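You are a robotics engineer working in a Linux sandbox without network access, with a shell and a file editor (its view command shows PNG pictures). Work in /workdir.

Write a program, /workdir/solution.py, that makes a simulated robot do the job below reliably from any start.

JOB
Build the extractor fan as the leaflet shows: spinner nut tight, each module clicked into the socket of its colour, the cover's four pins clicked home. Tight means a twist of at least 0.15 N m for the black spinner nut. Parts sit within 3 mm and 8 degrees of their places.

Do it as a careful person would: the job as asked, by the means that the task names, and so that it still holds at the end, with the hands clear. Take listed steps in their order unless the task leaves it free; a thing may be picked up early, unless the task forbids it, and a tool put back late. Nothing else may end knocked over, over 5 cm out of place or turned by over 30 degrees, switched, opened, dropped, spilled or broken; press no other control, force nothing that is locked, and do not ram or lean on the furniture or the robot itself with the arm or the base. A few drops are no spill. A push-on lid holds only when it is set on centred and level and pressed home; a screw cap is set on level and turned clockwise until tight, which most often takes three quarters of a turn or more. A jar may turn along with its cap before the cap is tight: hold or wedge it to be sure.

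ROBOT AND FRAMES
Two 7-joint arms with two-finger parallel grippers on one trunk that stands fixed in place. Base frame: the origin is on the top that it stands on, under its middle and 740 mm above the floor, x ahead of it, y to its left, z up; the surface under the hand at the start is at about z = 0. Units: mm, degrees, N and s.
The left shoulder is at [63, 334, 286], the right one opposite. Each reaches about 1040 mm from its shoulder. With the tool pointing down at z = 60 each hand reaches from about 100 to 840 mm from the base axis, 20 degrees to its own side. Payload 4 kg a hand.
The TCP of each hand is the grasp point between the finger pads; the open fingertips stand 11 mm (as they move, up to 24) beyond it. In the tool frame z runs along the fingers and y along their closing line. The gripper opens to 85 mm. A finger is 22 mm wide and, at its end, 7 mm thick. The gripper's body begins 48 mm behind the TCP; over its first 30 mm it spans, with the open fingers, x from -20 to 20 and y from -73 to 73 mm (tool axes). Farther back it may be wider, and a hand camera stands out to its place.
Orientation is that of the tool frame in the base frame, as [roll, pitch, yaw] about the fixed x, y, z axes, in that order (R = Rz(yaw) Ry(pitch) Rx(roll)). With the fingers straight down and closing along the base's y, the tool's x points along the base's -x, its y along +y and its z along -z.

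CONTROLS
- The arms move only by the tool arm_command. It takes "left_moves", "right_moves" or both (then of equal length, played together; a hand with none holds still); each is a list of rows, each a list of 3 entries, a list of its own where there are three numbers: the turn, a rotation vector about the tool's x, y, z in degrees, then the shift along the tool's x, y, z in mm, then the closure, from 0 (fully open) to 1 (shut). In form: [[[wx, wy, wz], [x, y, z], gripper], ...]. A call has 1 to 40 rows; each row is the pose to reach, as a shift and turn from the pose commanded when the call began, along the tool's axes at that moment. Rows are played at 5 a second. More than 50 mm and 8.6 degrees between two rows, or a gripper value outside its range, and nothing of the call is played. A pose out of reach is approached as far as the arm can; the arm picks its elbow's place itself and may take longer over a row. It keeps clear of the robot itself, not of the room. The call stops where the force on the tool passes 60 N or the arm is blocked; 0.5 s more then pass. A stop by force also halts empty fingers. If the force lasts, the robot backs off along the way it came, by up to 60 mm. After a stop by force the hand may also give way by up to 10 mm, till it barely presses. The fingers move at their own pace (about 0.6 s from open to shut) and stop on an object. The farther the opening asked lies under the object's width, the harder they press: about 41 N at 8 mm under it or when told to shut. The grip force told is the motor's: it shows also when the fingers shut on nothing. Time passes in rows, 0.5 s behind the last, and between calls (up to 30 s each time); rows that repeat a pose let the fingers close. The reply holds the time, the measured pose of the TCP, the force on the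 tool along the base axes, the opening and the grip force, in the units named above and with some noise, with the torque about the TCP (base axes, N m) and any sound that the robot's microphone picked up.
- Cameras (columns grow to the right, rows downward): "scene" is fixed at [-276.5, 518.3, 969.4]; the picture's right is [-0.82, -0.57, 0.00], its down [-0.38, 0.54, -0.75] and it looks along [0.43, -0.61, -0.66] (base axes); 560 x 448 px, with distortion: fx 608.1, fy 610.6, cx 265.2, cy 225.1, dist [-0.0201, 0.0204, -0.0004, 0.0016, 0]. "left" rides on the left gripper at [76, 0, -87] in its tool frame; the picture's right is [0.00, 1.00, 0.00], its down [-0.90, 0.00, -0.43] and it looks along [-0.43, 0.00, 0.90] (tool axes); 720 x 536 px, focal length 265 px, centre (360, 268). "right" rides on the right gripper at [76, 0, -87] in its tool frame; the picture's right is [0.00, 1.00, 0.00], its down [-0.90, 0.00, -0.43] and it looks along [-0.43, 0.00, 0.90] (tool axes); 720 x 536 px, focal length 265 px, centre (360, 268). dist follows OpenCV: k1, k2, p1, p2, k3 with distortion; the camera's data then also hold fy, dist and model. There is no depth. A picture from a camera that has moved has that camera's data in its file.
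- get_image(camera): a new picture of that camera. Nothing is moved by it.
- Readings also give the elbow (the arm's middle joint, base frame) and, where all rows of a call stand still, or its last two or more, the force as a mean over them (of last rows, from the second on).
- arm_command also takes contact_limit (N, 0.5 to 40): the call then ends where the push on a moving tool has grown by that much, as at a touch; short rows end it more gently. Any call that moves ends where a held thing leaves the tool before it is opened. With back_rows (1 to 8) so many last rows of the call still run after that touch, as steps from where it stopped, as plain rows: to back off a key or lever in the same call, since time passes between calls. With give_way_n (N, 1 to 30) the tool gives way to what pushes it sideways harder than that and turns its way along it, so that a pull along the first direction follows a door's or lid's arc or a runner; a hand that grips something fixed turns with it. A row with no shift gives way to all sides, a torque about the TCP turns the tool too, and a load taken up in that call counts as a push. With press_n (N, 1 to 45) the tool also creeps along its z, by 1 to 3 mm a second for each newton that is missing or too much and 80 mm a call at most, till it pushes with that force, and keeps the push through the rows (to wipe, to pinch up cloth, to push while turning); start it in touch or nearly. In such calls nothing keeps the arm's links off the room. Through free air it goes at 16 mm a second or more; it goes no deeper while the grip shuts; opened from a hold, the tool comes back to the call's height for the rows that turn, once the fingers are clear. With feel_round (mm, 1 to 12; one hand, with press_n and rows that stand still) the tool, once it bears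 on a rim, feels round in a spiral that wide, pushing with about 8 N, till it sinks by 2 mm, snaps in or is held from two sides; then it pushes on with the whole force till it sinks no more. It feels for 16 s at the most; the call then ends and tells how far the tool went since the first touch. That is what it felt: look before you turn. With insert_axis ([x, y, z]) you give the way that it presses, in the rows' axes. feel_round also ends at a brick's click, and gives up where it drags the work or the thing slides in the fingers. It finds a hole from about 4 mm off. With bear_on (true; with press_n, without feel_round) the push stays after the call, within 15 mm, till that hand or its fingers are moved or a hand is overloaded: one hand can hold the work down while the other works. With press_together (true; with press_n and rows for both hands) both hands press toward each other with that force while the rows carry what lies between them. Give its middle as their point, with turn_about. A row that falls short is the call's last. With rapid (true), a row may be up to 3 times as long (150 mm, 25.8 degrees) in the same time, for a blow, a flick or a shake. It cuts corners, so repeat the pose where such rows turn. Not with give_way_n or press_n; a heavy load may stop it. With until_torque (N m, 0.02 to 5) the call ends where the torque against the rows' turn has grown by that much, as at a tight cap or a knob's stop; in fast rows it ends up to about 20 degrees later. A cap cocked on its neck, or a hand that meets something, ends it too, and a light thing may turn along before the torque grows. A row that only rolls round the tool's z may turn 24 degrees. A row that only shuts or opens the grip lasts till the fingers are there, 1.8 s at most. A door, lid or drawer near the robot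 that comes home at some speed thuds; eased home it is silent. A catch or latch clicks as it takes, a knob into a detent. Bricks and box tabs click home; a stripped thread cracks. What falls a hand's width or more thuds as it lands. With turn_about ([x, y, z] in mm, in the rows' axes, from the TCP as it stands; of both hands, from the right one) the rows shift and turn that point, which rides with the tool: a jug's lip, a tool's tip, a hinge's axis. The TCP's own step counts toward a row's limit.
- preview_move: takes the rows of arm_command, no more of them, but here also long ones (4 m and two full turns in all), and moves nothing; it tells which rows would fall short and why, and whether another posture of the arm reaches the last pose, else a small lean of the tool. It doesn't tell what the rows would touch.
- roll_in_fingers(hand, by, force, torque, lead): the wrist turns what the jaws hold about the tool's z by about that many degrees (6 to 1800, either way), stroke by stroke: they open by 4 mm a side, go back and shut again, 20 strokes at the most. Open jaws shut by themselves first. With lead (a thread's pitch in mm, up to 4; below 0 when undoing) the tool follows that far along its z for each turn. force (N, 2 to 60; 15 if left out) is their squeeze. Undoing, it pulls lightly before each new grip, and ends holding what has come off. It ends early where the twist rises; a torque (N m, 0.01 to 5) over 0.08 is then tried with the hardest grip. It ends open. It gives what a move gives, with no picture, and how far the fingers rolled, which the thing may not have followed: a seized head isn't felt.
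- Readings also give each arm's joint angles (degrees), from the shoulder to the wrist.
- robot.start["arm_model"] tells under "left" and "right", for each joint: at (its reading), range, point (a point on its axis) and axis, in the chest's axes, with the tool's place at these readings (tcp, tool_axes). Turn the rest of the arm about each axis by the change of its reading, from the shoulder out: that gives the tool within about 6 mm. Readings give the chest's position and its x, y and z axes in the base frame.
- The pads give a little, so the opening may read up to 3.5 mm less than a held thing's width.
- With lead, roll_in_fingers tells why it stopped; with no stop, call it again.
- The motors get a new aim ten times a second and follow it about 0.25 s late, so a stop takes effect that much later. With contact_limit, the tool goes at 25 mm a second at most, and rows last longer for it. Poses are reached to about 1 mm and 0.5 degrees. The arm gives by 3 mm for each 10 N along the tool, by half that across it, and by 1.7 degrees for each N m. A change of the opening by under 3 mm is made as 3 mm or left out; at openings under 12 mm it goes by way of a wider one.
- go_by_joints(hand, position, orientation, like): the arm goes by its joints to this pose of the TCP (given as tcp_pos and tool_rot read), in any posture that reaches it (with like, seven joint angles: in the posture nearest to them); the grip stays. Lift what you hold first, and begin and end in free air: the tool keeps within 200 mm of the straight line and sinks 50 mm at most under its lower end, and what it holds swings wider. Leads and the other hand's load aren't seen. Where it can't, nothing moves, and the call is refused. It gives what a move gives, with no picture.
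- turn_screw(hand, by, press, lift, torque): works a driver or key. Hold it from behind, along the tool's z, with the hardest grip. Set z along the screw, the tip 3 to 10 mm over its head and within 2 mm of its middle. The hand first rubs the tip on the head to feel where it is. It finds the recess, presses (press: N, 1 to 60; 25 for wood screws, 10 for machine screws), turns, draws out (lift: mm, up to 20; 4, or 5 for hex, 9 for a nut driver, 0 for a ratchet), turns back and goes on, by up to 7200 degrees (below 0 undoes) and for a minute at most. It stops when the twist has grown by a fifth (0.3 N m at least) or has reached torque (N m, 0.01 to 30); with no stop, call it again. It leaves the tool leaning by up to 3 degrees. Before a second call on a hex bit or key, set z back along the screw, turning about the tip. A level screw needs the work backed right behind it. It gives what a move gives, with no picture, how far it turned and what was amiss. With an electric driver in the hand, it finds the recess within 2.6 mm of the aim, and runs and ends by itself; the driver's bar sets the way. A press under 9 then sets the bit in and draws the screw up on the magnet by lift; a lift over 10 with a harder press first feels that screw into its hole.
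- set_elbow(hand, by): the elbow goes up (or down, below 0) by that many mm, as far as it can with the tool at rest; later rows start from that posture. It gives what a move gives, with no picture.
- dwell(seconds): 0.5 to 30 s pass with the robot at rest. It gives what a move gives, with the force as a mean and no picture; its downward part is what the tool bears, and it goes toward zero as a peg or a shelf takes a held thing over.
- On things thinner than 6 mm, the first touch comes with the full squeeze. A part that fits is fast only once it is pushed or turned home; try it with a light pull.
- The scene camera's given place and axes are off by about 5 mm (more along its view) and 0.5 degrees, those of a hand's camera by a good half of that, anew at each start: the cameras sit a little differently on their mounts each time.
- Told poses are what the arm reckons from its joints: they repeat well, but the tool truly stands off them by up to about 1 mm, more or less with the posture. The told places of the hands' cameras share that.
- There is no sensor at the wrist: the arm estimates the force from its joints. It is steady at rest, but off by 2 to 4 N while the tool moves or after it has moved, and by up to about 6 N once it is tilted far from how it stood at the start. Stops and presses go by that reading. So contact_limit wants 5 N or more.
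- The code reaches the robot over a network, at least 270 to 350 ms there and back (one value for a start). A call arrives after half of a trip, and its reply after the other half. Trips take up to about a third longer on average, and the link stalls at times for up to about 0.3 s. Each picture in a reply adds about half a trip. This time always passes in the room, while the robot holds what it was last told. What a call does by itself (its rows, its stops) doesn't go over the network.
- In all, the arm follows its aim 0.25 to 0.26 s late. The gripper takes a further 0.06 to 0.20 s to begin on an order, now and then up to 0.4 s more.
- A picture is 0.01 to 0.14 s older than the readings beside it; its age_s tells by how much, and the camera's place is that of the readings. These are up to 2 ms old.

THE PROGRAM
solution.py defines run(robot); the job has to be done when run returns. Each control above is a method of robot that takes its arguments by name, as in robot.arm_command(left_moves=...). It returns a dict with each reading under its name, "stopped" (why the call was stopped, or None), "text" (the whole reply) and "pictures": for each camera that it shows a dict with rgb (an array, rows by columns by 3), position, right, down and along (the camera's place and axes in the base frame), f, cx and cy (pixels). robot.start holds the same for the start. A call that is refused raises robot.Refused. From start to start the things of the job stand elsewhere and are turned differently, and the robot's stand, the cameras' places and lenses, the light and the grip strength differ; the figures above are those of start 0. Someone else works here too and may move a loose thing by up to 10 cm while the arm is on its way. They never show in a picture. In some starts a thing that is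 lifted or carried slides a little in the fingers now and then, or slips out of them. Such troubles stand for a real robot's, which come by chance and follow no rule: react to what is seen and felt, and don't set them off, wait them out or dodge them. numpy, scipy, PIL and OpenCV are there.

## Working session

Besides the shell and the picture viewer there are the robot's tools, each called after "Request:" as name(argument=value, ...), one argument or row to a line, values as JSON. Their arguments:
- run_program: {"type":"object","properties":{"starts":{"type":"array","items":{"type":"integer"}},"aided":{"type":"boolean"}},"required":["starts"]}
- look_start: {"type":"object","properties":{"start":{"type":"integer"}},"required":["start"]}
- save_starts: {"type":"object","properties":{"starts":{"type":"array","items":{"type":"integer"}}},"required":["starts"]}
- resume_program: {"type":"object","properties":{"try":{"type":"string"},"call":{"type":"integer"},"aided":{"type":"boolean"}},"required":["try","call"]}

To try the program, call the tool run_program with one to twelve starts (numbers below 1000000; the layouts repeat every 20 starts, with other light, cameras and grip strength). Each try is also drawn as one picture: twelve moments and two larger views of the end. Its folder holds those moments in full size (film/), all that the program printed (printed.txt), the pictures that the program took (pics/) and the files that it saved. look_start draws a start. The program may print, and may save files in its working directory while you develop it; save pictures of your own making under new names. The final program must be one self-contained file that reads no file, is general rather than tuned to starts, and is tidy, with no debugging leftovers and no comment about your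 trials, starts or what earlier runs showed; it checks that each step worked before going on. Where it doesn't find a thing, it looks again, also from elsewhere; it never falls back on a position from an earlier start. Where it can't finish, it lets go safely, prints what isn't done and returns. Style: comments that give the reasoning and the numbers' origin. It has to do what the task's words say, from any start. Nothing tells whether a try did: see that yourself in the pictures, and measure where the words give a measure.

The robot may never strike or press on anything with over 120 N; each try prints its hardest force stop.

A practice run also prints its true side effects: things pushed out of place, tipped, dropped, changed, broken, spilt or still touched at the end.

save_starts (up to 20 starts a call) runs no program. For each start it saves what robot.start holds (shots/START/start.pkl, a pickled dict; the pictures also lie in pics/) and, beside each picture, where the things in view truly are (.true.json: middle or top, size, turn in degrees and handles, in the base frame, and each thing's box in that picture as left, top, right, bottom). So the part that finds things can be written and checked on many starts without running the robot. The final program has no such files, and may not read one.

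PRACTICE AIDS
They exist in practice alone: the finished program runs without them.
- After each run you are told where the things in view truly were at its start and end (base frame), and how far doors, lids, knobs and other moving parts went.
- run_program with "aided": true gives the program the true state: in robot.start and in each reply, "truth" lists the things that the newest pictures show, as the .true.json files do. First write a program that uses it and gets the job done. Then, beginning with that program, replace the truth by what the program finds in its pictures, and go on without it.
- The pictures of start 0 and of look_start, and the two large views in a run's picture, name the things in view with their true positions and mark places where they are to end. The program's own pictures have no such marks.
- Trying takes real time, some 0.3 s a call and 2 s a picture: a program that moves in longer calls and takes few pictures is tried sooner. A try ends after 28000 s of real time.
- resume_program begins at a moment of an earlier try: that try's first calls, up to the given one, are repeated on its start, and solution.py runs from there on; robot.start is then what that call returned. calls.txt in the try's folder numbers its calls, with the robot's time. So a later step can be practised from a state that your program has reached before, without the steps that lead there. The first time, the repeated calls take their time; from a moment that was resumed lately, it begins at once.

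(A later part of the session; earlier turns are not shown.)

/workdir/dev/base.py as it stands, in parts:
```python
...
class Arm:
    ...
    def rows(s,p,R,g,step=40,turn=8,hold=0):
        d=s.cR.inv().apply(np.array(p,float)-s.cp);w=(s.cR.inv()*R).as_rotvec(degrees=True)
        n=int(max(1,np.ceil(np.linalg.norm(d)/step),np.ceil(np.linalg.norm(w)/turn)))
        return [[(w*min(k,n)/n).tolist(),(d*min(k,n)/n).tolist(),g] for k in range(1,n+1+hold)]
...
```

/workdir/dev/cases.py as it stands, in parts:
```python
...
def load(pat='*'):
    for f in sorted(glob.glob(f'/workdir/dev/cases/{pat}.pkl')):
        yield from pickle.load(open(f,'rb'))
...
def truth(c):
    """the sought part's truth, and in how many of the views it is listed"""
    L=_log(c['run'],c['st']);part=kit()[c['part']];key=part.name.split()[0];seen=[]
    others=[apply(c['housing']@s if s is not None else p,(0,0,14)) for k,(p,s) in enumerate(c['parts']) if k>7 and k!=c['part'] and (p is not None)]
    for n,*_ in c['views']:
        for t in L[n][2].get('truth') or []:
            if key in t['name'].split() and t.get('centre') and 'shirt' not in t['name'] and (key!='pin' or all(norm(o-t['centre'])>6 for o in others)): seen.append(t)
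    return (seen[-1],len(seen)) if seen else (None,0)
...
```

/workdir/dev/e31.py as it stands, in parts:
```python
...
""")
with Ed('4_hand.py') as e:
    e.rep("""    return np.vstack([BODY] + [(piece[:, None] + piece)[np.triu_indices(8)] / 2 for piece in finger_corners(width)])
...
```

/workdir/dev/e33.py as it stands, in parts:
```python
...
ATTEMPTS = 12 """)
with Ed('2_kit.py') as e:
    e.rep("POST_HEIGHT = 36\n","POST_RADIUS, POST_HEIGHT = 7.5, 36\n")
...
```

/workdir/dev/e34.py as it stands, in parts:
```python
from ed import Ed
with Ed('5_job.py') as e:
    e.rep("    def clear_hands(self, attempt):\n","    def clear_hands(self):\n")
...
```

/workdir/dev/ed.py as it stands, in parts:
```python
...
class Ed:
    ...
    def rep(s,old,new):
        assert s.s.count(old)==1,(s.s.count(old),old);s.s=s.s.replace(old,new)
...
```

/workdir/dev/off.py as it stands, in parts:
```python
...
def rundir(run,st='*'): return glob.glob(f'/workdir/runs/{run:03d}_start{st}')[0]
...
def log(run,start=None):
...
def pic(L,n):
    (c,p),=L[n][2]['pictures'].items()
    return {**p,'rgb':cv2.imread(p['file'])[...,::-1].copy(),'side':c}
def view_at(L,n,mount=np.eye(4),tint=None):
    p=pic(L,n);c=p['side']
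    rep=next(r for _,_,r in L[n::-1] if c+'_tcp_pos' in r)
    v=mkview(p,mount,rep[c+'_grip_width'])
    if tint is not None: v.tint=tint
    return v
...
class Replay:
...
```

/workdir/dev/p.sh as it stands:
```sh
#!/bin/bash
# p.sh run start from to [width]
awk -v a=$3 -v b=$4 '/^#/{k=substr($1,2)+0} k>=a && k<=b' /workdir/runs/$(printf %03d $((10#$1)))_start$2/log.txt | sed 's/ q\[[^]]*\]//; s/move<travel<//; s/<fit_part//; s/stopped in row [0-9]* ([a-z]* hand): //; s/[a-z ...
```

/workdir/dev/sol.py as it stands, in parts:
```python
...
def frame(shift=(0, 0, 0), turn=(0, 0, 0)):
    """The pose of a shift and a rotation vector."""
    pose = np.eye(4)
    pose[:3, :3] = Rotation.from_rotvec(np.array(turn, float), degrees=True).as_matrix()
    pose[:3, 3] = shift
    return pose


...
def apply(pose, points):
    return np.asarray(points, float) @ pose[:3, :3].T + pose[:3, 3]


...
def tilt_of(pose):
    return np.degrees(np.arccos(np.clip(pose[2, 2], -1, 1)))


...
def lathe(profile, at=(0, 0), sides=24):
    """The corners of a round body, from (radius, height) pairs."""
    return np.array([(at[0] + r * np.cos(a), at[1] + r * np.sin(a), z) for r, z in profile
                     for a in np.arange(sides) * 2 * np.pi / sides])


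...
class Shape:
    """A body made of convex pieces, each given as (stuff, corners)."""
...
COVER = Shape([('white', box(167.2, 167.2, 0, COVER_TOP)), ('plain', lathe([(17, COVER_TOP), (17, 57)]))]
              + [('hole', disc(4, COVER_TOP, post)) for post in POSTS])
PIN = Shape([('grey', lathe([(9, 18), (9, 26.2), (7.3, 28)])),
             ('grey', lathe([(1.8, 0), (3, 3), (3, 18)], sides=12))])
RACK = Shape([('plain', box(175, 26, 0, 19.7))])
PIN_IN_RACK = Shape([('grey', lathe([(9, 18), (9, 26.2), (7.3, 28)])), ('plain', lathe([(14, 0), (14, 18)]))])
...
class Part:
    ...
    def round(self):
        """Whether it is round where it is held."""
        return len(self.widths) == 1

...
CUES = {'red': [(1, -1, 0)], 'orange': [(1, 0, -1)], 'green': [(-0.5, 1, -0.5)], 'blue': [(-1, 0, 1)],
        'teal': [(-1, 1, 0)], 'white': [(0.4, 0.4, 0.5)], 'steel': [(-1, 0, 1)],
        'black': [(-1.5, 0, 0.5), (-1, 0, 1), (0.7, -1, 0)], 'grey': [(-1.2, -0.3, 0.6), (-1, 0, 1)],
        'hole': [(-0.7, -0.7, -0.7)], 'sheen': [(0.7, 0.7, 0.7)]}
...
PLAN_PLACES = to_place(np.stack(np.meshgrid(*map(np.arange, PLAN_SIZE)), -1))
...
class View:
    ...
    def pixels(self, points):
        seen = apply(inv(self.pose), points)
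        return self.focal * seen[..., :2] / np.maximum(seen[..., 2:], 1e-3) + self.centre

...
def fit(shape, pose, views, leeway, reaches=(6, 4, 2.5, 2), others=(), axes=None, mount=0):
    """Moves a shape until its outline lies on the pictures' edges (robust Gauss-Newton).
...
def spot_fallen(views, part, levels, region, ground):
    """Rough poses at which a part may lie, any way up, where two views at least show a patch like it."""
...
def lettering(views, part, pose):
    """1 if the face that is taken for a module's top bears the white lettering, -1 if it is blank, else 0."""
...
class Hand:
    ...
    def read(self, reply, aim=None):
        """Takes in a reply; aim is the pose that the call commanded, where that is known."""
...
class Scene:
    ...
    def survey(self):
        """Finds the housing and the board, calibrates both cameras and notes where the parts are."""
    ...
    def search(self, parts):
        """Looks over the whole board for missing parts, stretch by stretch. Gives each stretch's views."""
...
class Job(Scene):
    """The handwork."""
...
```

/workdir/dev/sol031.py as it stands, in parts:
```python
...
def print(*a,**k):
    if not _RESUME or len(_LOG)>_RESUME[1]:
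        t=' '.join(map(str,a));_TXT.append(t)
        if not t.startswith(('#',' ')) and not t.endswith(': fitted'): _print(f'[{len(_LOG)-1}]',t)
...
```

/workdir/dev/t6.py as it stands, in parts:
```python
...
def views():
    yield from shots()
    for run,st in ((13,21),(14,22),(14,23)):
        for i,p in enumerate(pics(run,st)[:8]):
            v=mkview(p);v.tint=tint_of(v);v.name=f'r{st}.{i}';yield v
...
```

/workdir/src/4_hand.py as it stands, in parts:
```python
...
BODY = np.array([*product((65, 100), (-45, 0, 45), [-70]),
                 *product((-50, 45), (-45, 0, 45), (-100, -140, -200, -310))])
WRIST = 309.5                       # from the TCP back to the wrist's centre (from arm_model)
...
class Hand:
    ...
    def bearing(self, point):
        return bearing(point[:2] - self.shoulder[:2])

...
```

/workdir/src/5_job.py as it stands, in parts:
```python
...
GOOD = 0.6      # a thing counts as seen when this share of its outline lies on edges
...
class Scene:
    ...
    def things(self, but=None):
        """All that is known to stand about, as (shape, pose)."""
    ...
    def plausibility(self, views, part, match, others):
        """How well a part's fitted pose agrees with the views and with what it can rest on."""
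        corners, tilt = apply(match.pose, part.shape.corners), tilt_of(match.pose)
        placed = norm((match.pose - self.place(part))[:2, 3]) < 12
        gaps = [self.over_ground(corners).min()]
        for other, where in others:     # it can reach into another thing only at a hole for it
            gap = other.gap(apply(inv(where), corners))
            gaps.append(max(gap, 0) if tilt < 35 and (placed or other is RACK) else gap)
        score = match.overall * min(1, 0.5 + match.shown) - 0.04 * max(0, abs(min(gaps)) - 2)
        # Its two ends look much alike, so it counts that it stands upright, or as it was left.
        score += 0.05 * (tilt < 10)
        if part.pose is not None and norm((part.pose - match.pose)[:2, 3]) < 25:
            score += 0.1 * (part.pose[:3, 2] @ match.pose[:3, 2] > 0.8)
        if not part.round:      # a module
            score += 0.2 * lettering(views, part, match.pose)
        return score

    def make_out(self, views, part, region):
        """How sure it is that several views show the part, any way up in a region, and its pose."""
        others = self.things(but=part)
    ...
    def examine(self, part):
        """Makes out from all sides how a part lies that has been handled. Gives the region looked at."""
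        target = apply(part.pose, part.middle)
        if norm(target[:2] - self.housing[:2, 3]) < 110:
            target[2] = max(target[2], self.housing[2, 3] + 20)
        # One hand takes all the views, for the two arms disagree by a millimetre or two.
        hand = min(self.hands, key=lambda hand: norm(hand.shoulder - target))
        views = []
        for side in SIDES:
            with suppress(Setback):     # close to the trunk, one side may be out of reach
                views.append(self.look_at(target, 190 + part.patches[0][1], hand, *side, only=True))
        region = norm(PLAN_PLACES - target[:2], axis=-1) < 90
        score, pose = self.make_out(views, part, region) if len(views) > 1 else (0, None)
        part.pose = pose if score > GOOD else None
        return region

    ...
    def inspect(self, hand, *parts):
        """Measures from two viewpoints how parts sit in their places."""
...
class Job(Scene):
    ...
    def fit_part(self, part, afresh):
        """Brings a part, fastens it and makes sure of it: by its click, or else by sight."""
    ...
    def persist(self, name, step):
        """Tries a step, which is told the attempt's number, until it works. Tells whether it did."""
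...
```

```bash
cd /workdir; dev/p.sh 46 102 160 250 175 | grep -v "fit track\|raise_elbow" | grep "made out\|^pin\|lower<\|true" | uniq | head -24; echo; dev/p.sh 46 101 815 850 175 | grep -v "fit track\|raise_elbow\|look_at" | uniq | tail -12; echo; dev/p.sh 46 106 1128 1200 175 | grep -v "fit track\|raise_elbow\|look_at" | uniq | tail -14
```

```text
 true grey push pi [255.0, -300.0, 17.0] yaw -58.0 tilt 70
#169 l lower<travel<take [249.6, -303.2, 115.3] y-133 w32.3 12 touch
pin 2: the left hand met something on its way down
 true grey push pi [255.0, -300.0, 17.0] yaw -58.0 tilt 70
 made out pin 2 n185 score 0.86 [ 253.6 -298.7 15.6] tilt 59 axis -133
 true grey push pi [255.0, -300.0, 17.0] yaw -58.0 tilt 70
#190 r lower<travel<take [254.9, -313.0, 105.5] y30 w32.0 12 touch
pin 2: the right hand met something on its way down
 true grey push pi [255.0, -300.0, 17.0] yaw -58.0 tilt 70
 made out pin 2 n203 score 0.96 [ 253.6 -298.8 16.2] tilt 58 axis -133
 true grey push pi [255.0, -300.0, 17.0] yaw -58.0 tilt 70
#208 r lower<travel<take [254.3, -311.8, 105.4] y30 w32.0 12 touch
pin 2: the right hand met something on its way down
 true grey push pi [255.0, -300.0, 17.0] yaw -58.0 tilt 70
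 made out pin 2 n221 score 0.83 [ 253.6 -299.1 15.4] tilt 56 axis -134
 true grey push pi [255.0, -300.0, 17.0] yaw -58.0 tilt 70
#226 r lower<travel<take [254.2, -312.3, 105.7] y28 w32.0 12 touch
pin 2: the right hand met something on its way down
 true grey push pi [255.0, -300.0, 17.0] yaw -58.0 tilt 70
 made out pin 2 n239 score 0.87 [ 253.7 -299. 15.5] tilt 57 axis -136
 true grey push pi [255.0, -300.0, 17.0] yaw -58.0 tilt 70
#243 r lower<travel<take [254.1, -311.9, 105.6] y-154 w32.0 12 touch
pin 2: the right hand met something on its way down
 true grey push pi [255.0, -300.0, 17.0] yaw -58.0 tilt 70

 true grey push pi [297.0, -189.0, 98.0] yaw 28.0 tilt 71
 true grey push pi [318.0, -429.0, 18.0] yaw -1.0 tilt 90
#843 l take [318.6, -409.7, 149.2] y90 w32.0 
#844 l lower<travel<take [318.3, -409.4, 66.4] y90 w32.0 12 
 true grey push pi [297.0, -189.0, 98.0] yaw 28.0 tilt 71
 true grey push pi [318.0, -429.0, 18.0] yaw -1.0 tilt 90
 fit take PIN n845 sup 0.75 shown 1.00 at [ 318.5 -444.3 18.4] yaw 89.6 tilt 91.2 moved [ 0.1 0.3 -0.2]
 fit take PIN n845 sup 0.76 shown 1.00 at [ 318.6 -443.6 18.4] yaw 89.6 tilt 91.2 moved [ 0. 0.7 -0. ]
#846 l move<take<bring [318.9, -409.2, 59.0] y90 w32.0 
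#847 l lower<take<bring [318.7, -409.3, 49.3] y90 w32.0 7 touch
pin 2: the fingers met something over the pin 2
#848 l move<withdraw<recover [318.7, -366.7, 91.0] y90 w32.0 

#1190 l make_way [389.3, 203.0, 280.2] y159 w32.3 
#1191 r take [278.2, -400.6, 147.0] y162 w32.3 
#1193 r take [336.9, -406.8, 181.5] y108 w32.3 
#1194 r take [319.0, -406.4, 148.1] y88 w32.3 
#1195 r lower<travel<take [319.0, -406.6, 66.5] y88 w32.3 12 
 true grey push pi [298.0, -218.0, 99.0] yaw -60.0 tilt 74
 true grey push pi [320.0, -427.0, 18.0] yaw -1.0 tilt 90
 fit take PIN n1196 sup 0.77 shown 1.00 at [ 318. -441.8 18.4] yaw 89.1 tilt 91.9 moved [ 0.5 -0. -0.4]
 fit take PIN n1196 sup 0.77 shown 1.00 at [ 318. -441.8 18.4] yaw 89.2 tilt 91.9 moved [ 0. 0. -0.]
#1197 r move<take<bring [318.3, -407.2, 58.6] y89 w32.3 
#1198 r lower<take<bring [318.6, -407.9, 48.7] y89 w32.3 7 touch
pin 2: the fingers met something over the pin 2
#1199 r move<withdraw<recover [319.2, -405.3, 50.7] y104 w32.3 OOR: row 3 (row 3: joint 4, 7 at its end (1 is at the shoulder); short by 2.0 mm and 8.0 degrees)
#1200 r make_way [320.0, -403.5, 148.2] y104 w32.3 
```

```bash
cd /workdir; awk '/^#/{k=substr($1,2)+0} k>=240 && k<=268' runs/046_start105/log.txt | sed 's/move<travel<//; s/stopped in row [0-9]* ([a-z]* hand): //' | uniq | cut -c1-190; echo; awk '/^#/{k=substr($1,2)+0} k>=1188 && k<=1203' runs/046_start107/log.txt | sed 's/move<travel<//; s/stopped in row [0-9]* ([a-z]* hand): //' | uniq | cut -c1-190
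```

```text
#240 526.6 l move<take<bring [200.8, -380.2, 74.1] y72 w31.9 F[-0.9, -0.2, -0.6] q[64, 60, -24, 61, 15, 45, 25]  
#241 528.4 l lower<take<bring [200.7, -380.2, 57.7] y72 w31.9 F[0.4, -0.4, -0.6] q[65, 61, -23, 62, 15, 43, 25] 7 
#242 530.1 l open_to<take<bring [200.7, -380.3, 58.0] y72 w17.6 F[0.2, -0.4, -0.2] q[65, 61, -23, 62, 15, 43, 25]  
#243 531.9 l move<rise<take [200.8, -380.3, 80.8] y72 w17.6 F[0.7, -1.2, -1.4] q[65, 59, -24, 61, 14, 45, 25]  
#244 535.5 l set_in [200.3, -205.0, 169.9] y105 w17.6 F[-1.1, -0.5, -1.2] q[67, 29, -11, 101, 11, 30, -9]  
#245 537.1 l lower<travel<set_in [200.7, -205.2, 151.1] y105 w17.6 F[-0.4, -0.9, -0.8] q[68, 30, -10, 102, 12, 26, -10] 12 
      true grey push pi [201.0, -212.0, 135.0] yaw 116.0 tilt 178
   fit fitted PIN n246 sup 0.93 shown 0.54 at [ 201.4 -209.9  105.5] yaw 29.4 tilt 0.4 moved [-0.3 -0.   0. ]
   fit fitted PIN n246 sup 0.93 shown 0.52 at [ 201.5 -209.9  105.7] yaw 29.4 tilt 0.4 moved [-0.2 -0.1  0.2]
   fit fitted PIN n246 sup 0.94 shown 0.57 at [ 201.5 -210.2  105.9] yaw 29.4 tilt 0.2 moved [-0.2 -0.4  0.4]
   fit track COVER n246 sup 0.90 shown 0.66 at [ 266.8 -209.    51.1] yaw -0.4 tilt 0.2 moved [-1.   1.5  1.6]
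#247 539.2 l move<set_in<bring [200.3, -203.7, 145.2] y105 w17.6 F[-0.2, -0.2, -0.6] q[68, 31, -10, 103, 12, 25, -10]  
      true grey push pi [200.0, -211.0, 128.0] yaw 116.0 tilt 178
   fit fitted PIN n248 sup 0.74 shown 0.68 at [ 200.1 -209.    99.6] yaw 29.4 tilt 0.4 moved [-0.9 -0.5 -0. ]
   fit fitted PIN n248 sup 0.74 shown 0.68 at [ 200.2 -208.9   99.2] yaw 29.4 tilt 0.4 moved [-0.8 -0.4 -0.4]
   fit fitted PIN n248 sup 0.72 shown 0.70 at [ 200.2 -209.4  100.3] yaw 29.4 tilt 0.4 moved [-0.8 -0.9  0.7]
   fit track COVER n248 sup 0.90 shown 0.65 at [ 266.4 -208.8   51.1] yaw -0.4 tilt 0.2 moved [-0.4  0.2 -0. ]
#249 541.1 l move<set_in<bring [200.3, -203.1, 141.7] y105 w17.6 F[0.6, 0.5, -0.7] q[68, 31, -10, 104, 12, 25, -10]  
#250 543.5 l lower<set_in<bring [200.2, -203.4, 127.8] y105 w17.6 F[0.0, -0.1, -1.1] q[69, 32, -9, 105, 13, 22, -11] 7 
#251 546.2 l lower<bring<fit_part [200.0, -203.4, 122.9] y104 w17.6 F[-0.9, -0.3, -0.8] q[70, 33, -8, 105, 13, 21, -12] 15 touch
#252 547.7 l open_to<let_go<bring [200.1, -203.6, 122.8] y104 w31.7 F[-1.1, -0.5, -1.1] q[69, 33, -8, 105, 13, 22, -11]  
#253 549.5 l move<rise<let_go [200.7, -203.0, 153.7] y104 w31.7 F[0.0, -1.6, -1.8] q[68, 30, -10, 103, 12, 26, -10]  
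#254 552.0 l press [201.4, -208.1, 154.0] y90 w0.0 F[0.1, -1.1, -1.2] q[66, 42, -16, 75, 12, 64, 6]  
      true grey push pi [201.0, -211.0, 106.0] yaw 116.0 tilt 180
   fit track COVER n255 sup 0.95 shown 0.67 at [ 266.5 -209.6   51.7] yaw -0.4 tilt 0.2 moved [ 0.1 -0.8  0.6]
#256 554.0 l move<press<fit_part [201.9, -209.8, 144.0] y90 w0.0 F[0.7, -0.5, 1.7] q[66, 43, -16, 76, 12, 63, 7]  
#257 556.5 l lower<press<fit_part [201.8, -210.1, 144.0] y90 w0.0 F[0.3, -0.9, 0.3] q[66, 43, -16, 76, 12, 63, 6] 22 touch
#258 559.9 l lower<press<fit_part [202.1, -210.8, 144.1] y90 w0.0 F[-0.1, -0.4, 1.8] q[66, 43, -16, 76, 12, 63, 7] 31 touch
#259 563.5 l lower<press<fit_part [202.1, -213.8, 144.1] y90 w0.0 F[-0.9, 0.3, 0.3] q[66, 43, -16, 76, 12, 62, 6] 40 touch
#260 566.4 l press<fit_part<_fit_part [203.3, -218.8, 125.1] y89 w0.0 F[-0.2, 6.8, 40.3] q[66, 44, -16, 77, 13, 59, 6]  
#261 567.6 l press<fit_part<_fit_part [202.0, -214.3, 128.3] y89 w0.0 F[0.3, -0.4, -1.3] q[66, 44, -16, 77, 13, 60, 6]  
#262 569.3 l move<rise<press [202.2, -214.8, 154.0] y89 w0.0 F[-0.4, -0.1, -1.6] q[66, 42, -17, 75, 12, 63, 6]  
      true grey push pi [325.0, -235.0, 91.0] yaw -78.0 tilt 0
      true grey push pi [198.0, -198.0, 101.0] yaw -172.0 tilt 90
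      true grey push pi [290.0, -148.0, 91.0] yaw -9.0 tilt 0
#264 572.9 l look_at [187.2, -196.3, 215.2] y134 w0.0 F[0.9, -0.7, 0.4] q[69, 47, -8, 55, -1, 92, -30]  
      true grey push pi [325.0, -235.0, 91.0] yaw -78.0 tilt 0
      true grey push pi [198.0, -198.0, 101.0] yaw -172.0 tilt 90
      true grey push pi [290.0, -148.0, 91.0] yaw -9.0 tilt 0
   fit track COVER n265 sup 0.02 shown 0.64 at [ 267.5 -203.2   51.8] yaw 0.8 tilt 0.2 moved [1.  6.4 0.1]
pin 3: the housing is not where it was
#266 575.9 l look_at [252.2, -172.0, 195.6] y111 w0.0 F[-0.3, -0.5, -0.9] q[62, 37, -12, 76, 8, 68, -6]  
      true grey push pi [325.0, -235.0, 91.0] yaw -78.0 tilt 0
      true grey push pi [198.0, -198.0, 101.0] yaw -172.0 tilt 90
      true grey push pi [290.0, -148.0, 91.0] yaw -9.0 tilt 0
   fit track COVER n267 sup 0.88 shown 0.87 at [ 263.8 -206.9   51.6] yaw -23.0 tilt 0.2 moved [-2.7  2.7 -0.1]
#268 580.2 l make_way [389.2, 289.7, 280.6] y173 w0.0 F[-0.2, -0.8, -0.7] q[18, 5, 12, 106, -1, 68, 2]  

#1188 2917.9 l lower<bring<fit_part [197.8, -209.1, 122.0] y106 w17.9 F[1.7, 0.3, 1.2] q[82, 33, 10, 105, -15, 21, 12] 15 touch
#1189 2919.7 l open_to<let_go<bring [197.9, -209.1, 121.9] y105 w32.3 F[1.6, -0.1, 0.2] q[82, 33, 9, 105, -15, 21, 13]  
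#1190 2921.7 l move<rise<let_go [198.2, -208.5, 152.6] y105 w32.3 F[2.1, 0.4, -1.9] q[83, 30, 11, 103, -13, 26, 12]  
#1191 2924.4 l press [200.1, -212.2, 151.9] y90 w0.0 F[0.2, -0.2, 1.0] q[80, 42, 9, 75, -6, 64, 19]  
      true grey push pi [191.0, -279.0, 16.0] yaw -19.0 tilt 70
      true grey push pi [199.0, -212.0, 106.0] yaw 122.0 tilt 180
   fit track COVER n1192 sup 0.94 shown 0.69 at [ 265.  -211.8   49.3] yaw 0.4 tilt 0.1 moved [0.2 0.6 0. ]
#1193 2926.8 l move<press<fit_part [200.7, -212.9, 144.5] y91 w0.0 F[1.2, 0.2, 6.2] q[80, 42, 9, 76, -6, 63, 19]  
#1194 2929.7 l lower<press<fit_part [200.6, -213.9, 144.3] y90 w0.0 F[1.6, 0.0, 1.8] q[80, 42, 8, 76, -6, 62, 19] 22 touch
#1195 2933.2 l lower<press<fit_part [200.7, -212.7, 144.5] y90 w0.0 F[-0.3, 0.9, 3.1] q[80, 42, 8, 76, -6, 62, 19] 31 touch
#1196 2937.3 l lower<press<fit_part [204.7, -222.9, 145.5] y90 w0.0 F[-0.1, 1.1, 3.1] q[79, 42, 7, 76, -6, 61, 18] 40 touch
#1197 2940.4 l press<fit_part<_fit_part [205.0, -230.1, 124.8] y90 w0.0 F[-2.6, 6.1, 43.4] q[79, 44, 7, 76, -6, 58, 18]  
#1198 2941.8 l press<fit_part<_fit_part [205.1, -225.1, 125.6] y90 w0.0 F[1.1, -3.1, 1.2] q[79, 44, 6, 76, -5, 58, 18]  
#1199 2943.7 l move<rise<press [204.8, -224.5, 150.0] y90 w0.0 F[0.1, -0.2, -1.9] q[79, 42, 6, 75, -5, 62, 18]  
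      true grey push pi [190.0, -279.0, 17.0] yaw -18.0 tilt 70
      true grey push pi [202.0, -204.0, 101.0] yaw -178.0 tilt 92
#1201 2947.8 l look_at [185.7, -198.9, 212.2] y134 w0.0 F[2.0, -0.9, -0.3] q[78, 47, 14, 55, -15, 93, -21]  
      true grey push pi [190.0, -279.0, 17.0] yaw -18.0 tilt 70
      true grey push pi [202.0, -204.0, 101.0] yaw -178.0 tilt 92
   fit track COVER n1202 sup 0.05 shown 0.68 at [ 260.3 -210.6   49.5] yaw -6.4 tilt 0.1 moved [-4.7  1.2  0.1]
pin 3: the housing is not where it was
#1203 2951.3 l look_at [250.5, -174.3, 193.1] y111 w0.0 F[0.2, -1.0, -0.6] q[76, 36, 12, 77, -8, 67, 6]  
      true grey push pi [190.0, -279.0, 17.0] yaw -18.0 tilt 70
      true grey push pi [202.0, -204.0, 101.0] yaw -178.0 tilt 92
   fit track COVER n1204 sup 0.91 shown 0.87 at [ 262.8 -209.2   49.3] yaw -14.7 tilt 0.1 moved [-2.2  2.6 -0. ]
```

```bash
cd /workdir/dev; cp sol.py sol046.py; cat > t47.py <<'EOF'
"""hand-made examine cases of a run, from its log: state rebuilt from the survey and the log's lines"""
from off import *
import re,io,contextlib
run=46;out=[]
for st in map(int,sys.argv[1:]):
    L=log(run,st);txt=open(rundir(run,st)+'/log.txt').read().split('\n')
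    j=Job(Replay(L))
    try: j.survey()
    except Done: print('survey diverged',st)
    base=[(p.pose,None) for p in j.parts];seated=[];cover=None;truth=[];racked=[p.pose for p in j.parts[-4:]];drop=None
    for i,l in enumerate(txt):
        if 'fit track COVER' in l and float(l.split('sup')[1].split()[0])>0.6:
            cover=frame([float(x) for x in re.search(r'at \[(.*?)\]',l)[1].split()],(0,0,float(l.split('yaw')[1].split()[0])))
        m=re.match(r'pin (\d): fitted',l)
        if m: seated.append(int(m[1])-1)
        m=re.match(r'drop pin \d at \[(.*?)\]',l)
        if m: drop=[float(x) for x in m[1].split()]
        m=re.match(r'\s+true .{12} \[(.*?)\] yaw \S+ tilt (\d+)',l)
        if m: truth.append(([float(x) for x in m[1].split(',')],float(m[2])))
        m=re.match(r'\s+made out pin (\d) n(\d+) score (\S+) \[(.*?)\] tilt (\d+)',l)
        if m and drop and cover is not None and 'made out' not in txt[i-1] and 'made out' not in txt[i+1]:
            at=np.array([float(x) for x in m[4].split()]);n=int(m[2]);k=int(m[1])-1
            if abs(at[0]-201)<12 and at[1]<-340 and float(m[3])>0.6:
                ns=[q for q in range(n-25,n+1) if L[q][0]=='get_image'][-4:];views=[]
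                for q in ns:
                    h=j.hands[pic(L,q)['side']=='right'];views.append(view_at(L,q,h.mount,h.tint))
                t=[x for x in truth[-6:] if norm(x[0][:2]-at[:2])<12]
                out.append(dict(st=st,n=n,k=k,views=views,cover=cover,seated=list(seated),at=at,true=t[-1] if t else None,board=j.board,rack=j.rack,level=j.level,got=(m[3],m[5])))
                print(st,n,k,at,m[3],m[5],t[-1:] )
pickle.dump(out,open(f'/tmp/rackcases_{sys.argv[1]}.pkl','wb'))
EOF
(OMP_NUM_THREADS=1 python t47.py 105 108 109 & OMP_NUM_THREADS=1 python t47.py 107 110 102 111; wait) 2>&1 | cut -c1-130
```

```text
105 86 0 [ 201.9 -400.    23.6] 1.10 2 []
105 230 2 [ 200.5 -386.2   25. ] 1.02 2 [([199.0, -386.0, 41.0], 180.0)]
105 633 3 [ 202.6 -355.7   23.7] 1.08 0 []
108 89 0 [ 200.4 -355.5   24. ] 1.10 0 []
108 145 1 [ 199.6 -445.9   24.2] 1.05 0 []
108 277 3 [ 199.7 -400.4   23.7] 1.06 1 []
109 77 0 [ 201.9 -357.1   23.4] 1.09 2 []
109 128 1 [ 200.9 -401.7   23.7] 1.01 3 []
109 185 2 [ 200.5 -446.6   23.8] 1.06 4 []
107 1165 2 [ 204.1 -404.4   25.6] 0.94 2 [([204.0, -406.0, 41.0], 180.0)]
110 166 1 [ 200.  -445.    24.8] 1.04 2 []
110 222 2 [ 199.3 -400.3   25. ] 0.99 2 []
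102 417 2 [ 199.1 -399.2   24.8] 1.10 1 []
102 468 3 [ 198.9 -353.8   24.8] 1.12 2 []
111 1635 1 [ 200.7 -399.2   24.9] 0.99 2 []
111 1686 2 [ 201.1 -444.5   25. ] 1.10 1 []
111 1743 3 [ 201.2 -489.3   24.6] 1.09 2 []
```

```bash
cd /workdir/dev; cat > t48.py <<'EOF'
from off import *
L=log(46,105)
for f in sorted(glob.glob('/tmp/rackcases_*.pkl')):
  for c in pickle.load(open(f,'rb')):
    j=Job(Replay(L));j.board,j.rack,j.level=c['board'],c['rack'],c['level'];j.cover.seat=frame(j.cover.home);j.housing=c['cover']@inv(j.cover.seat)
    part=j.parts[-4+c['k']];others=j.things(but=part);head=c['at']+(0,0,9);r=[]
    for slant in (0,180):
        g=frame(head,(0,slant,0))@frame((0,0,-23))
        m=fit(PIN,g,c['views'],(5,5,5,10,10,20),(9,6,3.5,2),others,frame(head));part.pose=frame(c['at'])
        r.append(f"ov {m.overall:.2f} sup {m.support:.2f} shown {m.shown:.2f} z {apply(m.pose,(0,0,14))[2]:.0f} tilt {tilt_of(m.pose):.0f} pl {j.plausibility(c['views'],part,m,others):.2f}")
    print(c['st'],c['n'],'DOWN' if c['true'] else 'up  ',' | '.join(r))
EOF
OMP_NUM_THREADS=1 python t48.py
```

```text
105 86 up   ov 0.96 sup 0.82 shown 1.00 z 24 tilt 2 pl 1.11 | ov 0.79 sup 0.64 shown 1.00 z 40 tilt 178 pl 0.74
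105 230 DOWN ov 0.89 sup 0.80 shown 1.00 z 25 tilt 2 pl 1.04 | ov 0.88 sup 0.83 shown 1.00 z 41 tilt 179 pl 0.88
105 633 up   ov 0.92 sup 0.80 shown 1.00 z 24 tilt 0 pl 1.07 | ov 0.78 sup 0.71 shown 1.00 z 40 tilt 179 pl 0.73
108 89 up   ov 0.95 sup 0.74 shown 1.00 z 24 tilt 1 pl 1.10 | ov 0.75 sup 0.52 shown 1.00 z 40 tilt 180 pl 0.71
108 145 up   ov 0.90 sup 0.77 shown 1.00 z 24 tilt 1 pl 1.05 | ov 0.77 sup 0.64 shown 1.00 z 40 tilt 180 pl 0.73
108 277 up   ov 0.93 sup 0.83 shown 1.00 z 24 tilt 1 pl 1.08 | ov 0.72 sup 0.58 shown 1.00 z 40 tilt 179 pl 0.69
109 77 up   ov 0.91 sup 0.84 shown 1.00 z 23 tilt 3 pl 1.06 | ov 0.76 sup 0.62 shown 1.00 z 40 tilt 179 pl 0.71
109 128 up   ov 0.85 sup 0.74 shown 1.00 z 24 tilt 3 pl 1.00 | ov 0.64 sup 0.46 shown 1.00 z 40 tilt 173 pl 0.57
109 185 up   ov 0.88 sup 0.75 shown 1.00 z 24 tilt 4 pl 1.03 | ov 0.77 sup 0.56 shown 1.00 z 40 tilt 169 pl 0.68
107 1165 DOWN ov 0.89 sup 0.84 shown 1.00 z 26 tilt 2 pl 1.04 | ov 0.93 sup 0.87 shown 1.00 z 42 tilt 179 pl 0.93
110 166 up   ov 0.89 sup 0.78 shown 1.00 z 25 tilt 1 pl 1.04 | ov 0.78 sup 0.68 shown 1.00 z 41 tilt 178 pl 0.78
110 222 up   ov 0.82 sup 0.68 shown 1.00 z 25 tilt 3 pl 0.97 | ov 0.72 sup 0.68 shown 1.00 z 41 tilt 178 pl 0.72
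102 417 up   ov 0.96 sup 0.84 shown 1.00 z 25 tilt 0 pl 1.11 | ov 0.82 sup 0.74 shown 1.00 z 41 tilt 179 pl 0.80
102 468 up   ov 0.96 sup 0.91 shown 1.00 z 25 tilt 2 pl 1.11 | ov 0.81 sup 0.73 shown 1.00 z 41 tilt 180 pl 0.79
111 1635 up   ov 0.93 sup 0.81 shown 1.00 z 25 tilt 2 pl 1.08 | ov 0.82 sup 0.67 shown 1.00 z 41 tilt 177 pl 0.79
111 1686 up   ov 0.95 sup 0.81 shown 1.00 z 25 tilt 1 pl 1.10 | ov 0.81 sup 0.70 shown 1.00 z 41 tilt 178 pl 0.79
111 1743 up   ov 0.94 sup 0.81 shown 1.00 z 25 tilt 2 pl 1.09 | ov 0.81 sup 0.72 shown 1.00 z 41 tilt 178 pl 0.78
```

```bash
cd /workdir/dev; cat > t49.py <<'EOF'
from off import *
L=log(46,105)
STEM=Shape([('grey',lathe([(3,28),(3,43),(1.8,46)],sides=12))])
for f in sorted(glob.glob('/tmp/rackcases_*.pkl')):
  for c in pickle.load(open(f,'rb')):
    j=Job(Replay(L));j.board,j.rack,j.level=c['board'],c['rack'],c['level'];j.cover.seat=frame(j.cover.home);j.housing=c['cover']@inv(j.cover.seat)
    part=j.parts[-4+c['k']];others=j.things(but=part);head=c['at']+(0,0,9)
    m=fit(PIN,frame(head)@frame((0,0,-23)),c['views'],(5,5,5,10,10,20),(9,6,3.5,2),others,frame(head))
    print(c['st'],'DOWN' if c['true'] else 'up  ',[round(float(fit(STEM,m.pose,c['views'],lw,(3,2),others).overall),2) for lw in((0.5,0.5,0.5,0,0,0),(1,1,1,0,0,0))],end='; ')
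EOF
OMP_NUM_THREADS=1 python t49.py
```

```text
105 up   [0.01, 0.01]; 105 DOWN [0.81, 0.83]; 105 up   [0.0, 0.01]; 108 up   [0.0, 0.0]; 108 up   [0.01, 0.03]; 108 up   [0.02, 0.03]; 109 up   [0.03, 0.04]; 109 up   [0.03, 0.03]; 109 up   [0.03, 0.04]; 107 DOWN [0.79, 0.78]; 110 up   [0.02, 0.01]; 110 up   [0.04, 0.04]; 102 up   [0.02, 0.03]; 102 up   [0.06, 0.05]; 111 up   [0.03, 0.07]; 111 up   [0.04, 0.04]; 111 up   [0.02, 0.01]; 
```

```bash
cd /workdir/dev; python - <<'EOF'
from ed import Ed
with Ed('2_kit.py') as e:
    e.rep("RACK = Shape(","""# Where the stem of a pin that stands on its head would be, had it been taken for an upright one.
UPTURNED_STEM = Shape([('grey', lathe([(3, 28), (3, 43), (1.8, 46)], sides=12))])
RACK = Shape(""")
with Ed('5_job.py') as e:
    e.rep("""            score += 0.2 * lettering(views, part, match.pose)
""","""            score += 0.2 * lettering(views, part, match.pose)
        elif part.shape is PIN and tilt < 35:
            stem = fit(UPTURNED_STEM, match.pose, views, (1, 1, 1, 0, 0, 0), (3, 2), others)
            score -= 0.5 * (stem.overall > GOOD)
""")
    e.rep("        part.pose = pose if score > GOOD else None\n","        part.pose = pose if score > GOOD - 0.1 else None    # grey on the grey table, a pin shows faintly\n")
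with Ed('4_hand.py') as e:
    e.rep("(-100, -140, -200, -310))])","(*range(-100, -200, -15), -250, -310))])")
EOF
cat ../src/[1-9]_*.py > sol.py
cat > t50.py <<'EOF'
from off import *
import re
out=[]
for st,n,t in ((101,76,(297,-189,99)),(106,None,(298,-218,99))):
    L=log(46,st);txt=open(rundir(46,st)+'/log.txt').read().split('\n')
    j=Job(Replay(L))
    try: j.survey()
    except Done: print('diverged')
    i=next(i for i,l in enumerate(txt) if 'made out pin 1' in l);n=int(txt[i].split()[4][1:]);print(txt[i],[l for l in txt[:i] if 'true' in l][-1])
    l=[l for l in txt[:i] if 'fit track COVER' in l][-1]
    cover=frame([float(x) for x in re.search(r'at \[(.*?)\]',l)[1].split()],(0,0,float(l.split('yaw')[1].split()[0])))
    j.cover.seat=frame(j.cover.home);j.housing=cover@inv(j.cover.seat);j.parts[-4].pose=frame((*t[:2],140))
    views=[]
    for q in [q for q in range(n-25,n+1) if L[q][0]=='get_image'][-4:]:
        h=j.hands[pic(L,q)['side']=='right'];views.append(view_at(L,q,h.mount,h.tint))
    out.append(((j.housing,j.rack,j.board,j.level,[(p.pose,p.seat) for p in j.parts]),views,t))
pickle.dump(out,open('louvre.pkl','wb'))
ims=[]
for _,views,t in out:
    row=[]
    for v in views:
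        x,y=v.pixels(np.array([t],float))[0].astype(int);row.append(cv2.resize(np.uint8(v.rgb[y-35:y+35,x-35:x+35,::-1]),None,fx=4,fy=4,interpolation=cv2.INTER_CUBIC))
    ims.append(np.hstack(row))
cv2.imwrite('/tmp/m.png',np.vstack(ims))
EOF
OMP_NUM_THREADS=1 python t50.py
```

```text
   made out pin 1 n76 score 0.46 [ 292.3 -186.8   96.7] tilt 70 axis -94       true grey push pi [297.0, -189.0, 99.0] yaw 33.0 tilt 71
   made out pin 1 n94 score 0.30 [ 275.3 -235.3   99.8] tilt 100 axis 106       true grey push pi [298.0, -221.0, 99.0] yaw -57.0 tilt 74Traceback (most recent call last):
  File "<stdin>", line 3, in <module>
  File "/workdir/dev/ed.py", line 8, in rep
    assert s.s.count(old)==1,(s.s.count(old),old);s.s=s.s.replace(old,new)
           ^^^^^^^^^^^^^^^^^
AssertionError: (2, 'RACK = Shape(')
```

View /tmp/m.png

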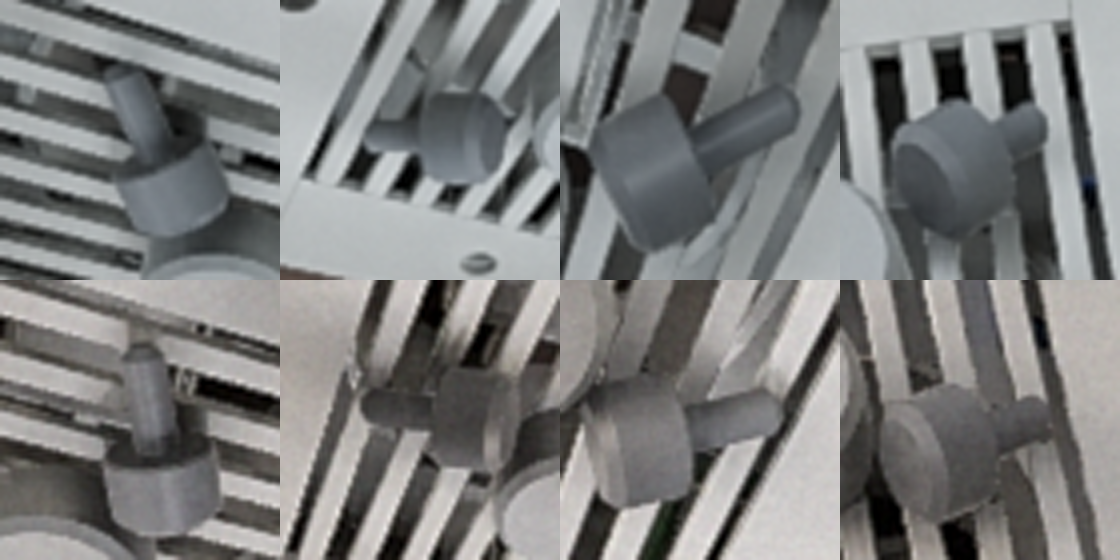

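```bash
cd /workdir/dev; python - <<'EOF'
from ed import Ed
with Ed('2_kit.py') as e:
    e.rep("\nRACK = Shape(","""
# Where the stem is if a pin that is taken for an upright one really stands on its head.
UPTURNED_STEM = Shape([('grey', lathe([(3, 28), (3, 43), (1.8, 46)], sides=12))])
RACK = Shape(""")
with Ed('5_job.py') as e:
    e.rep("""            score += 0.2 * lettering(views, part, match.pose)
""","""            score += 0.2 * lettering(views, part, match.pose)
        elif part.shape is PIN and tilt < 35:
            stem = fit(UPTURNED_STEM, match.pose, views, (1, 1, 1, 0, 0, 0), (3, 2), others)
            score -= 0.5 * (stem.overall > GOOD)
""")
    e.rep("        part.pose = pose if score > GOOD else None\n","        part.pose = pose if score > GOOD - 0.1 else None    # on the grey table, a pin shows only faintly\n")
with Ed('4_hand.py') as e:
    e.rep("(-100, -140, -200, -310))])","(*range(-100, -200, -15), -250, -310))])")
EOF
cat ../src/[1-9]_*.py > sol.py
cat > t51.py <<'EOF'
from off import *
L=log(45,99);base=list(CUES['grey'])
for (housing,rack,board,level,parts),views,t in pickle.load(open(sys.argv[1],'rb')):
    j=Job(Replay(L));j.housing,j.rack,j.board,j.level=housing,rack,board,level
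    for p,(a,b) in zip(j.parts,parts): p.pose,p.seat=a,b
    part=j.parts[-4 if 'louvre' in sys.argv[1] else -3];region=norm(PLAN_PLACES-part.pose[:2,3],axis=-1)<90
    g=spot_fallen(views,part,np.arange(6,124,8),region,92*(norm(PLAN_PLACES-housing[:2,3],axis=-1)<80))
    print(t,'nearest spot',min((apply(x,part.middle).round() for x in g),key=lambda a:norm(a-t)))
    for extra in ([],[(0.15,0.15,0.15)],[(0.3,0.3,0.3)]):
        CUES['grey']=base+extra
        s,r=j.make_out(views,part,region);print('  ',extra,round(s,2),apply(r,(0,0,14)).round(1),round(tilt_of(r)),round(bearing(r[:3,2])),flush=True)
EOF
(OMP_NUM_THREADS=1 python t51.py louvre.pkl > /tmp/a.txt & OMP_NUM_THREADS=1 python t51.py oncover.pkl > /tmp/b.txt; wait); cat /tmp/a.txt /tmp/b.txt
```

```text
(297, -189, 99) nearest spot [ 296. -194.   94.]
   [] 0.45 [ 292.3 -186.8   96.7] 70 -94
   [(0.15, 0.15, 0.15)] 0.53 [ 292.4 -187.2   97.3] 70 -92
   [(0.3, 0.3, 0.3)] 0.51 [ 289.8 -187.3   98.9] 76 -75
(298, -218, 99) nearest spot [ 298. -222.   94.]
   [] 0.29 [ 275.3 -235.3   99.8] 99 105
   [(0.15, 0.15, 0.15)] 0.35 [ 298.1 -223.   107.3] 170 127
   [(0.3, 0.3, 0.3)] 0.38 [ 272.9 -236.1  101.1] 95 94
(316, -219, 101) nearest spot [ 306. -218.   94.]
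   [] 0.63 [ 315.5 -217.9  101. ] 89 -172
   [(0.15, 0.15, 0.15)] 0.69 [ 315.4 -217.9  101. ] 89 -172
   [(0.3, 0.3, 0.3)] 0.69 [ 315.4 -217.9  101. ] 89 -172
(245, -186, 109) nearest spot [ 246. -188.   94.]
   [] 0.7 [ 245.9 -186.2  110. ] 177 172
   [(0.15, 0.15, 0.15)] 0.72 [ 245.8 -186.2  110.1] 177 166
   [(0.3, 0.3, 0.3)] 0.74 [ 245.9 -186.3  110.1] 178 160
```

```bash
cd /workdir/dev; cat > t52.py <<'EOF'
from off import *
L=log(45,99);base=list(CUES['grey'])
for (housing,rack,board,level,parts),views,t in pickle.load(open('louvre.pkl','rb')):
    j=Job(Replay(L));j.housing,j.rack,j.board,j.level=housing,rack,board,level
    for p,(a,b) in zip(j.parts,parts): p.pose,p.seat=a,b
    part=j.parts[-4];region=norm(PLAN_PLACES-part.pose[:2,3],axis=-1)<90;others=j.things(but=part)
    g=spot_fallen(views,part,np.arange(6,124,8),region,97*(norm(PLAN_PLACES-housing[:2,3],axis=-1)<80))
    at=min((apply(x,part.middle).round() for x in g),key=lambda a:norm(a-t));print(t,at)
    for extra in ([],[(0.15,0.15,0.15)]):
      CUES['grey']=base+extra
      for slant,reaches in product((90,75),((9,6,3.5,2),(5,4,3,2))):
        ms=[fit(PIN,frame(at,(0,0,y))@frame(turn=(0,slant,0))@frame((0,0,-24)),views,(5,5,5,10,10,20),reaches,others,frame(at)) for y in range(0,360,30)]
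        s,m=max(((j.plausibility(views,part,m,others),m) for m in ms),key=lambda x:x[0]);r=m.pose
        print('  ',extra,slant,reaches,round(s,2),round(m.overall,2),apply(r,(0,0,14)).round(1),round(tilt_of(r)),round(bearing(r[:3,2])),flush=True)
EOF
OMP_NUM_THREADS=1 python t52.py
```

```text
(297, -189, 99) [ 296. -198.  102.]
   [] 90 (9, 6, 3.5, 2) 0.4 0.4 [ 291.9 -187.3  100.8] 91 -90
   [] 90 (5, 4, 3, 2) 0.37 0.37 [ 289.4 -187.5  100.1] 81 -71
   [] 75 (9, 6, 3.5, 2) 0.52 0.52 [ 297.6 -190.1   98.4] 72 -139
   [] 75 (5, 4, 3, 2) 0.5 0.5 [ 297.5 -190.2   98.3] 71 -139
   [(0.15, 0.15, 0.15)] 90 (9, 6, 3.5, 2) 0.47 0.47 [ 297.  -188.7  101.8] 96 -128
   [(0.15, 0.15, 0.15)] 90 (5, 4, 3, 2) 0.49 0.49 [ 297.4 -188.6  101.3] 92 -129
   [(0.15, 0.15, 0.15)] 75 (9, 6, 3.5, 2) 0.73 0.73 [ 297.6 -190.3   98.5] 72 -139
   [(0.15, 0.15, 0.15)] 75 (5, 4, 3, 2) 0.72 0.72 [ 297.5 -190.3   98.5] 71 -139
(298, -218, 99) [ 298. -228.  102.]
   [] 90 (9, 6, 3.5, 2) 0.36 0.36 [ 299.6 -216.8  101.9] 99 -91
   [] 90 (5, 4, 3, 2) 0.31 0.36 [ 295.3 -220.3  102. ] 70 -64
   [] 75 (9, 6, 3.5, 2) 0.33 0.33 [ 288.3 -228.8   98.2] 69 -1
   [] 75 (5, 4, 3, 2) 0.37 0.37 [ 288.1 -229.4   97.9] 71 -5
   [(0.15, 0.15, 0.15)] 90 (9, 6, 3.5, 2) 0.41 0.46 [ 299.  -236.1  103.3] 87 94
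   [(0.15, 0.15, 0.15)] 90 (5, 4, 3, 2) 0.41 0.41 [ 299.2 -218.7  103.2] 93 -93
   [(0.15, 0.15, 0.15)] 75 (9, 6, 3.5, 2) 0.42 0.42 [ 299.5 -217.   101.7] 98 -91
   [(0.15, 0.15, 0.15)] 75 (5, 4, 3, 2) 0.44 0.44 [ 287.6 -229.    98.3] 74 1
```

```bash
cd /workdir/dev; cat > t53.py <<'EOF'
"""replay with the code of run 046; repeat each ordinary pin fit with the extra cue"""
import sys;sys.path.insert(0,'/workdir/dev')
import sol046;sys.modules['sol']=sol046
from off import *
import inspect,collections,io,contextlib
st=int(sys.argv[1]);L=log(46,st);R=Replay(L);f=sol.fit;base=list(CUES['grey']);rows=collections.defaultdict(list)
def fit2(shape,pose,views,*a,**k):
    m=f(shape,pose,views,*a,**k);who=inspect.stack(0)[1].function
    if shape in(PIN,PIN_IN_RACK) and who!='make_out':
        CUES['grey']=base+[(0.15,0.15,0.15)];n=f(shape,pose,views,*a,**k);CUES['grey']=base
        rows[who+('' if m.support>0.7 else ' weak')].append((norm((m.pose-n.pose)[:3,3]),n.support-m.support,n.support))
    return m
sol.fit=fit2;j=Job(R);P={p.name.split()[0] if p.shape is not PIN else p.name[-1]:p for p in j.parts}
try:
  with contextlib.redirect_stdout(io.StringIO()):
    j.persist('survey',lambda a:j.survey())
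    for n in ['cover',*'1234']: j.persist('',lambda attempt:j.fit_part(P[n],attempt%2==0))
except Done: pass
print(st,'replayed',R.n)
for k,v in rows.items():
    v=np.array(v);print(' ',k,len(v),'shift mean/max',v[:,0].mean().round(2),v[:,0].max().round(2),'support gain mean/min/max',v[:,1].mean().round(2),v[:,1].min().round(2),v[:,1].max().round(2),'max',v[:,2].max().round(2))
EOF
(OMP_NUM_THREADS=1 python t53.py 109 > /tmp/a.txt 2>&1 & OMP_NUM_THREADS=1 python t53.py 110 > /tmp/b.txt 2>&1; wait); cat /tmp/a.txt /tmp/b.txt
```

```text
109 replayed 335
  recognise weak 87 shift mean/max 0.17 2.27 support gain mean/min/max 0.0 -0.26 0.13 max 0.7
  recognise 23 shift mean/max 0.01 0.06 support gain mean/min/max 0.01 0.0 0.06 max 1.0
  take 15 shift mean/max 0.01 0.06 support gain mean/min/max 0.0 0.0 0.03 max 1.0
  fitted 18 shift mean/max 0.04 0.27 support gain mean/min/max 0.01 -0.03 0.15 max 0.94
  fitted weak 6 shift mean/max 0.17 0.41 support gain mean/min/max 0.08 -0.06 0.21 max 0.88
  take weak 1 shift mean/max 0.07 0.07 support gain mean/min/max 0.04 0.04 0.04 max 0.71
110 replayed 108
  recognise 27 shift mean/max 0.03 0.13 support gain mean/min/max 0.01 0.0 0.06 max 1.0
  recognise weak 28 shift mean/max 0.11 0.35 support gain mean/min/max 0.01 -0.04 0.07 max 0.58
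  take 2 shift mean/max 0.0 0.01 support gain mean/min/max 0.0 0.0 0.0 max 1.0
  fitted 3 shift mean/max 0.04 0.05 support gain mean/min/max 0.03 0.0 0.05 max 0.92
```

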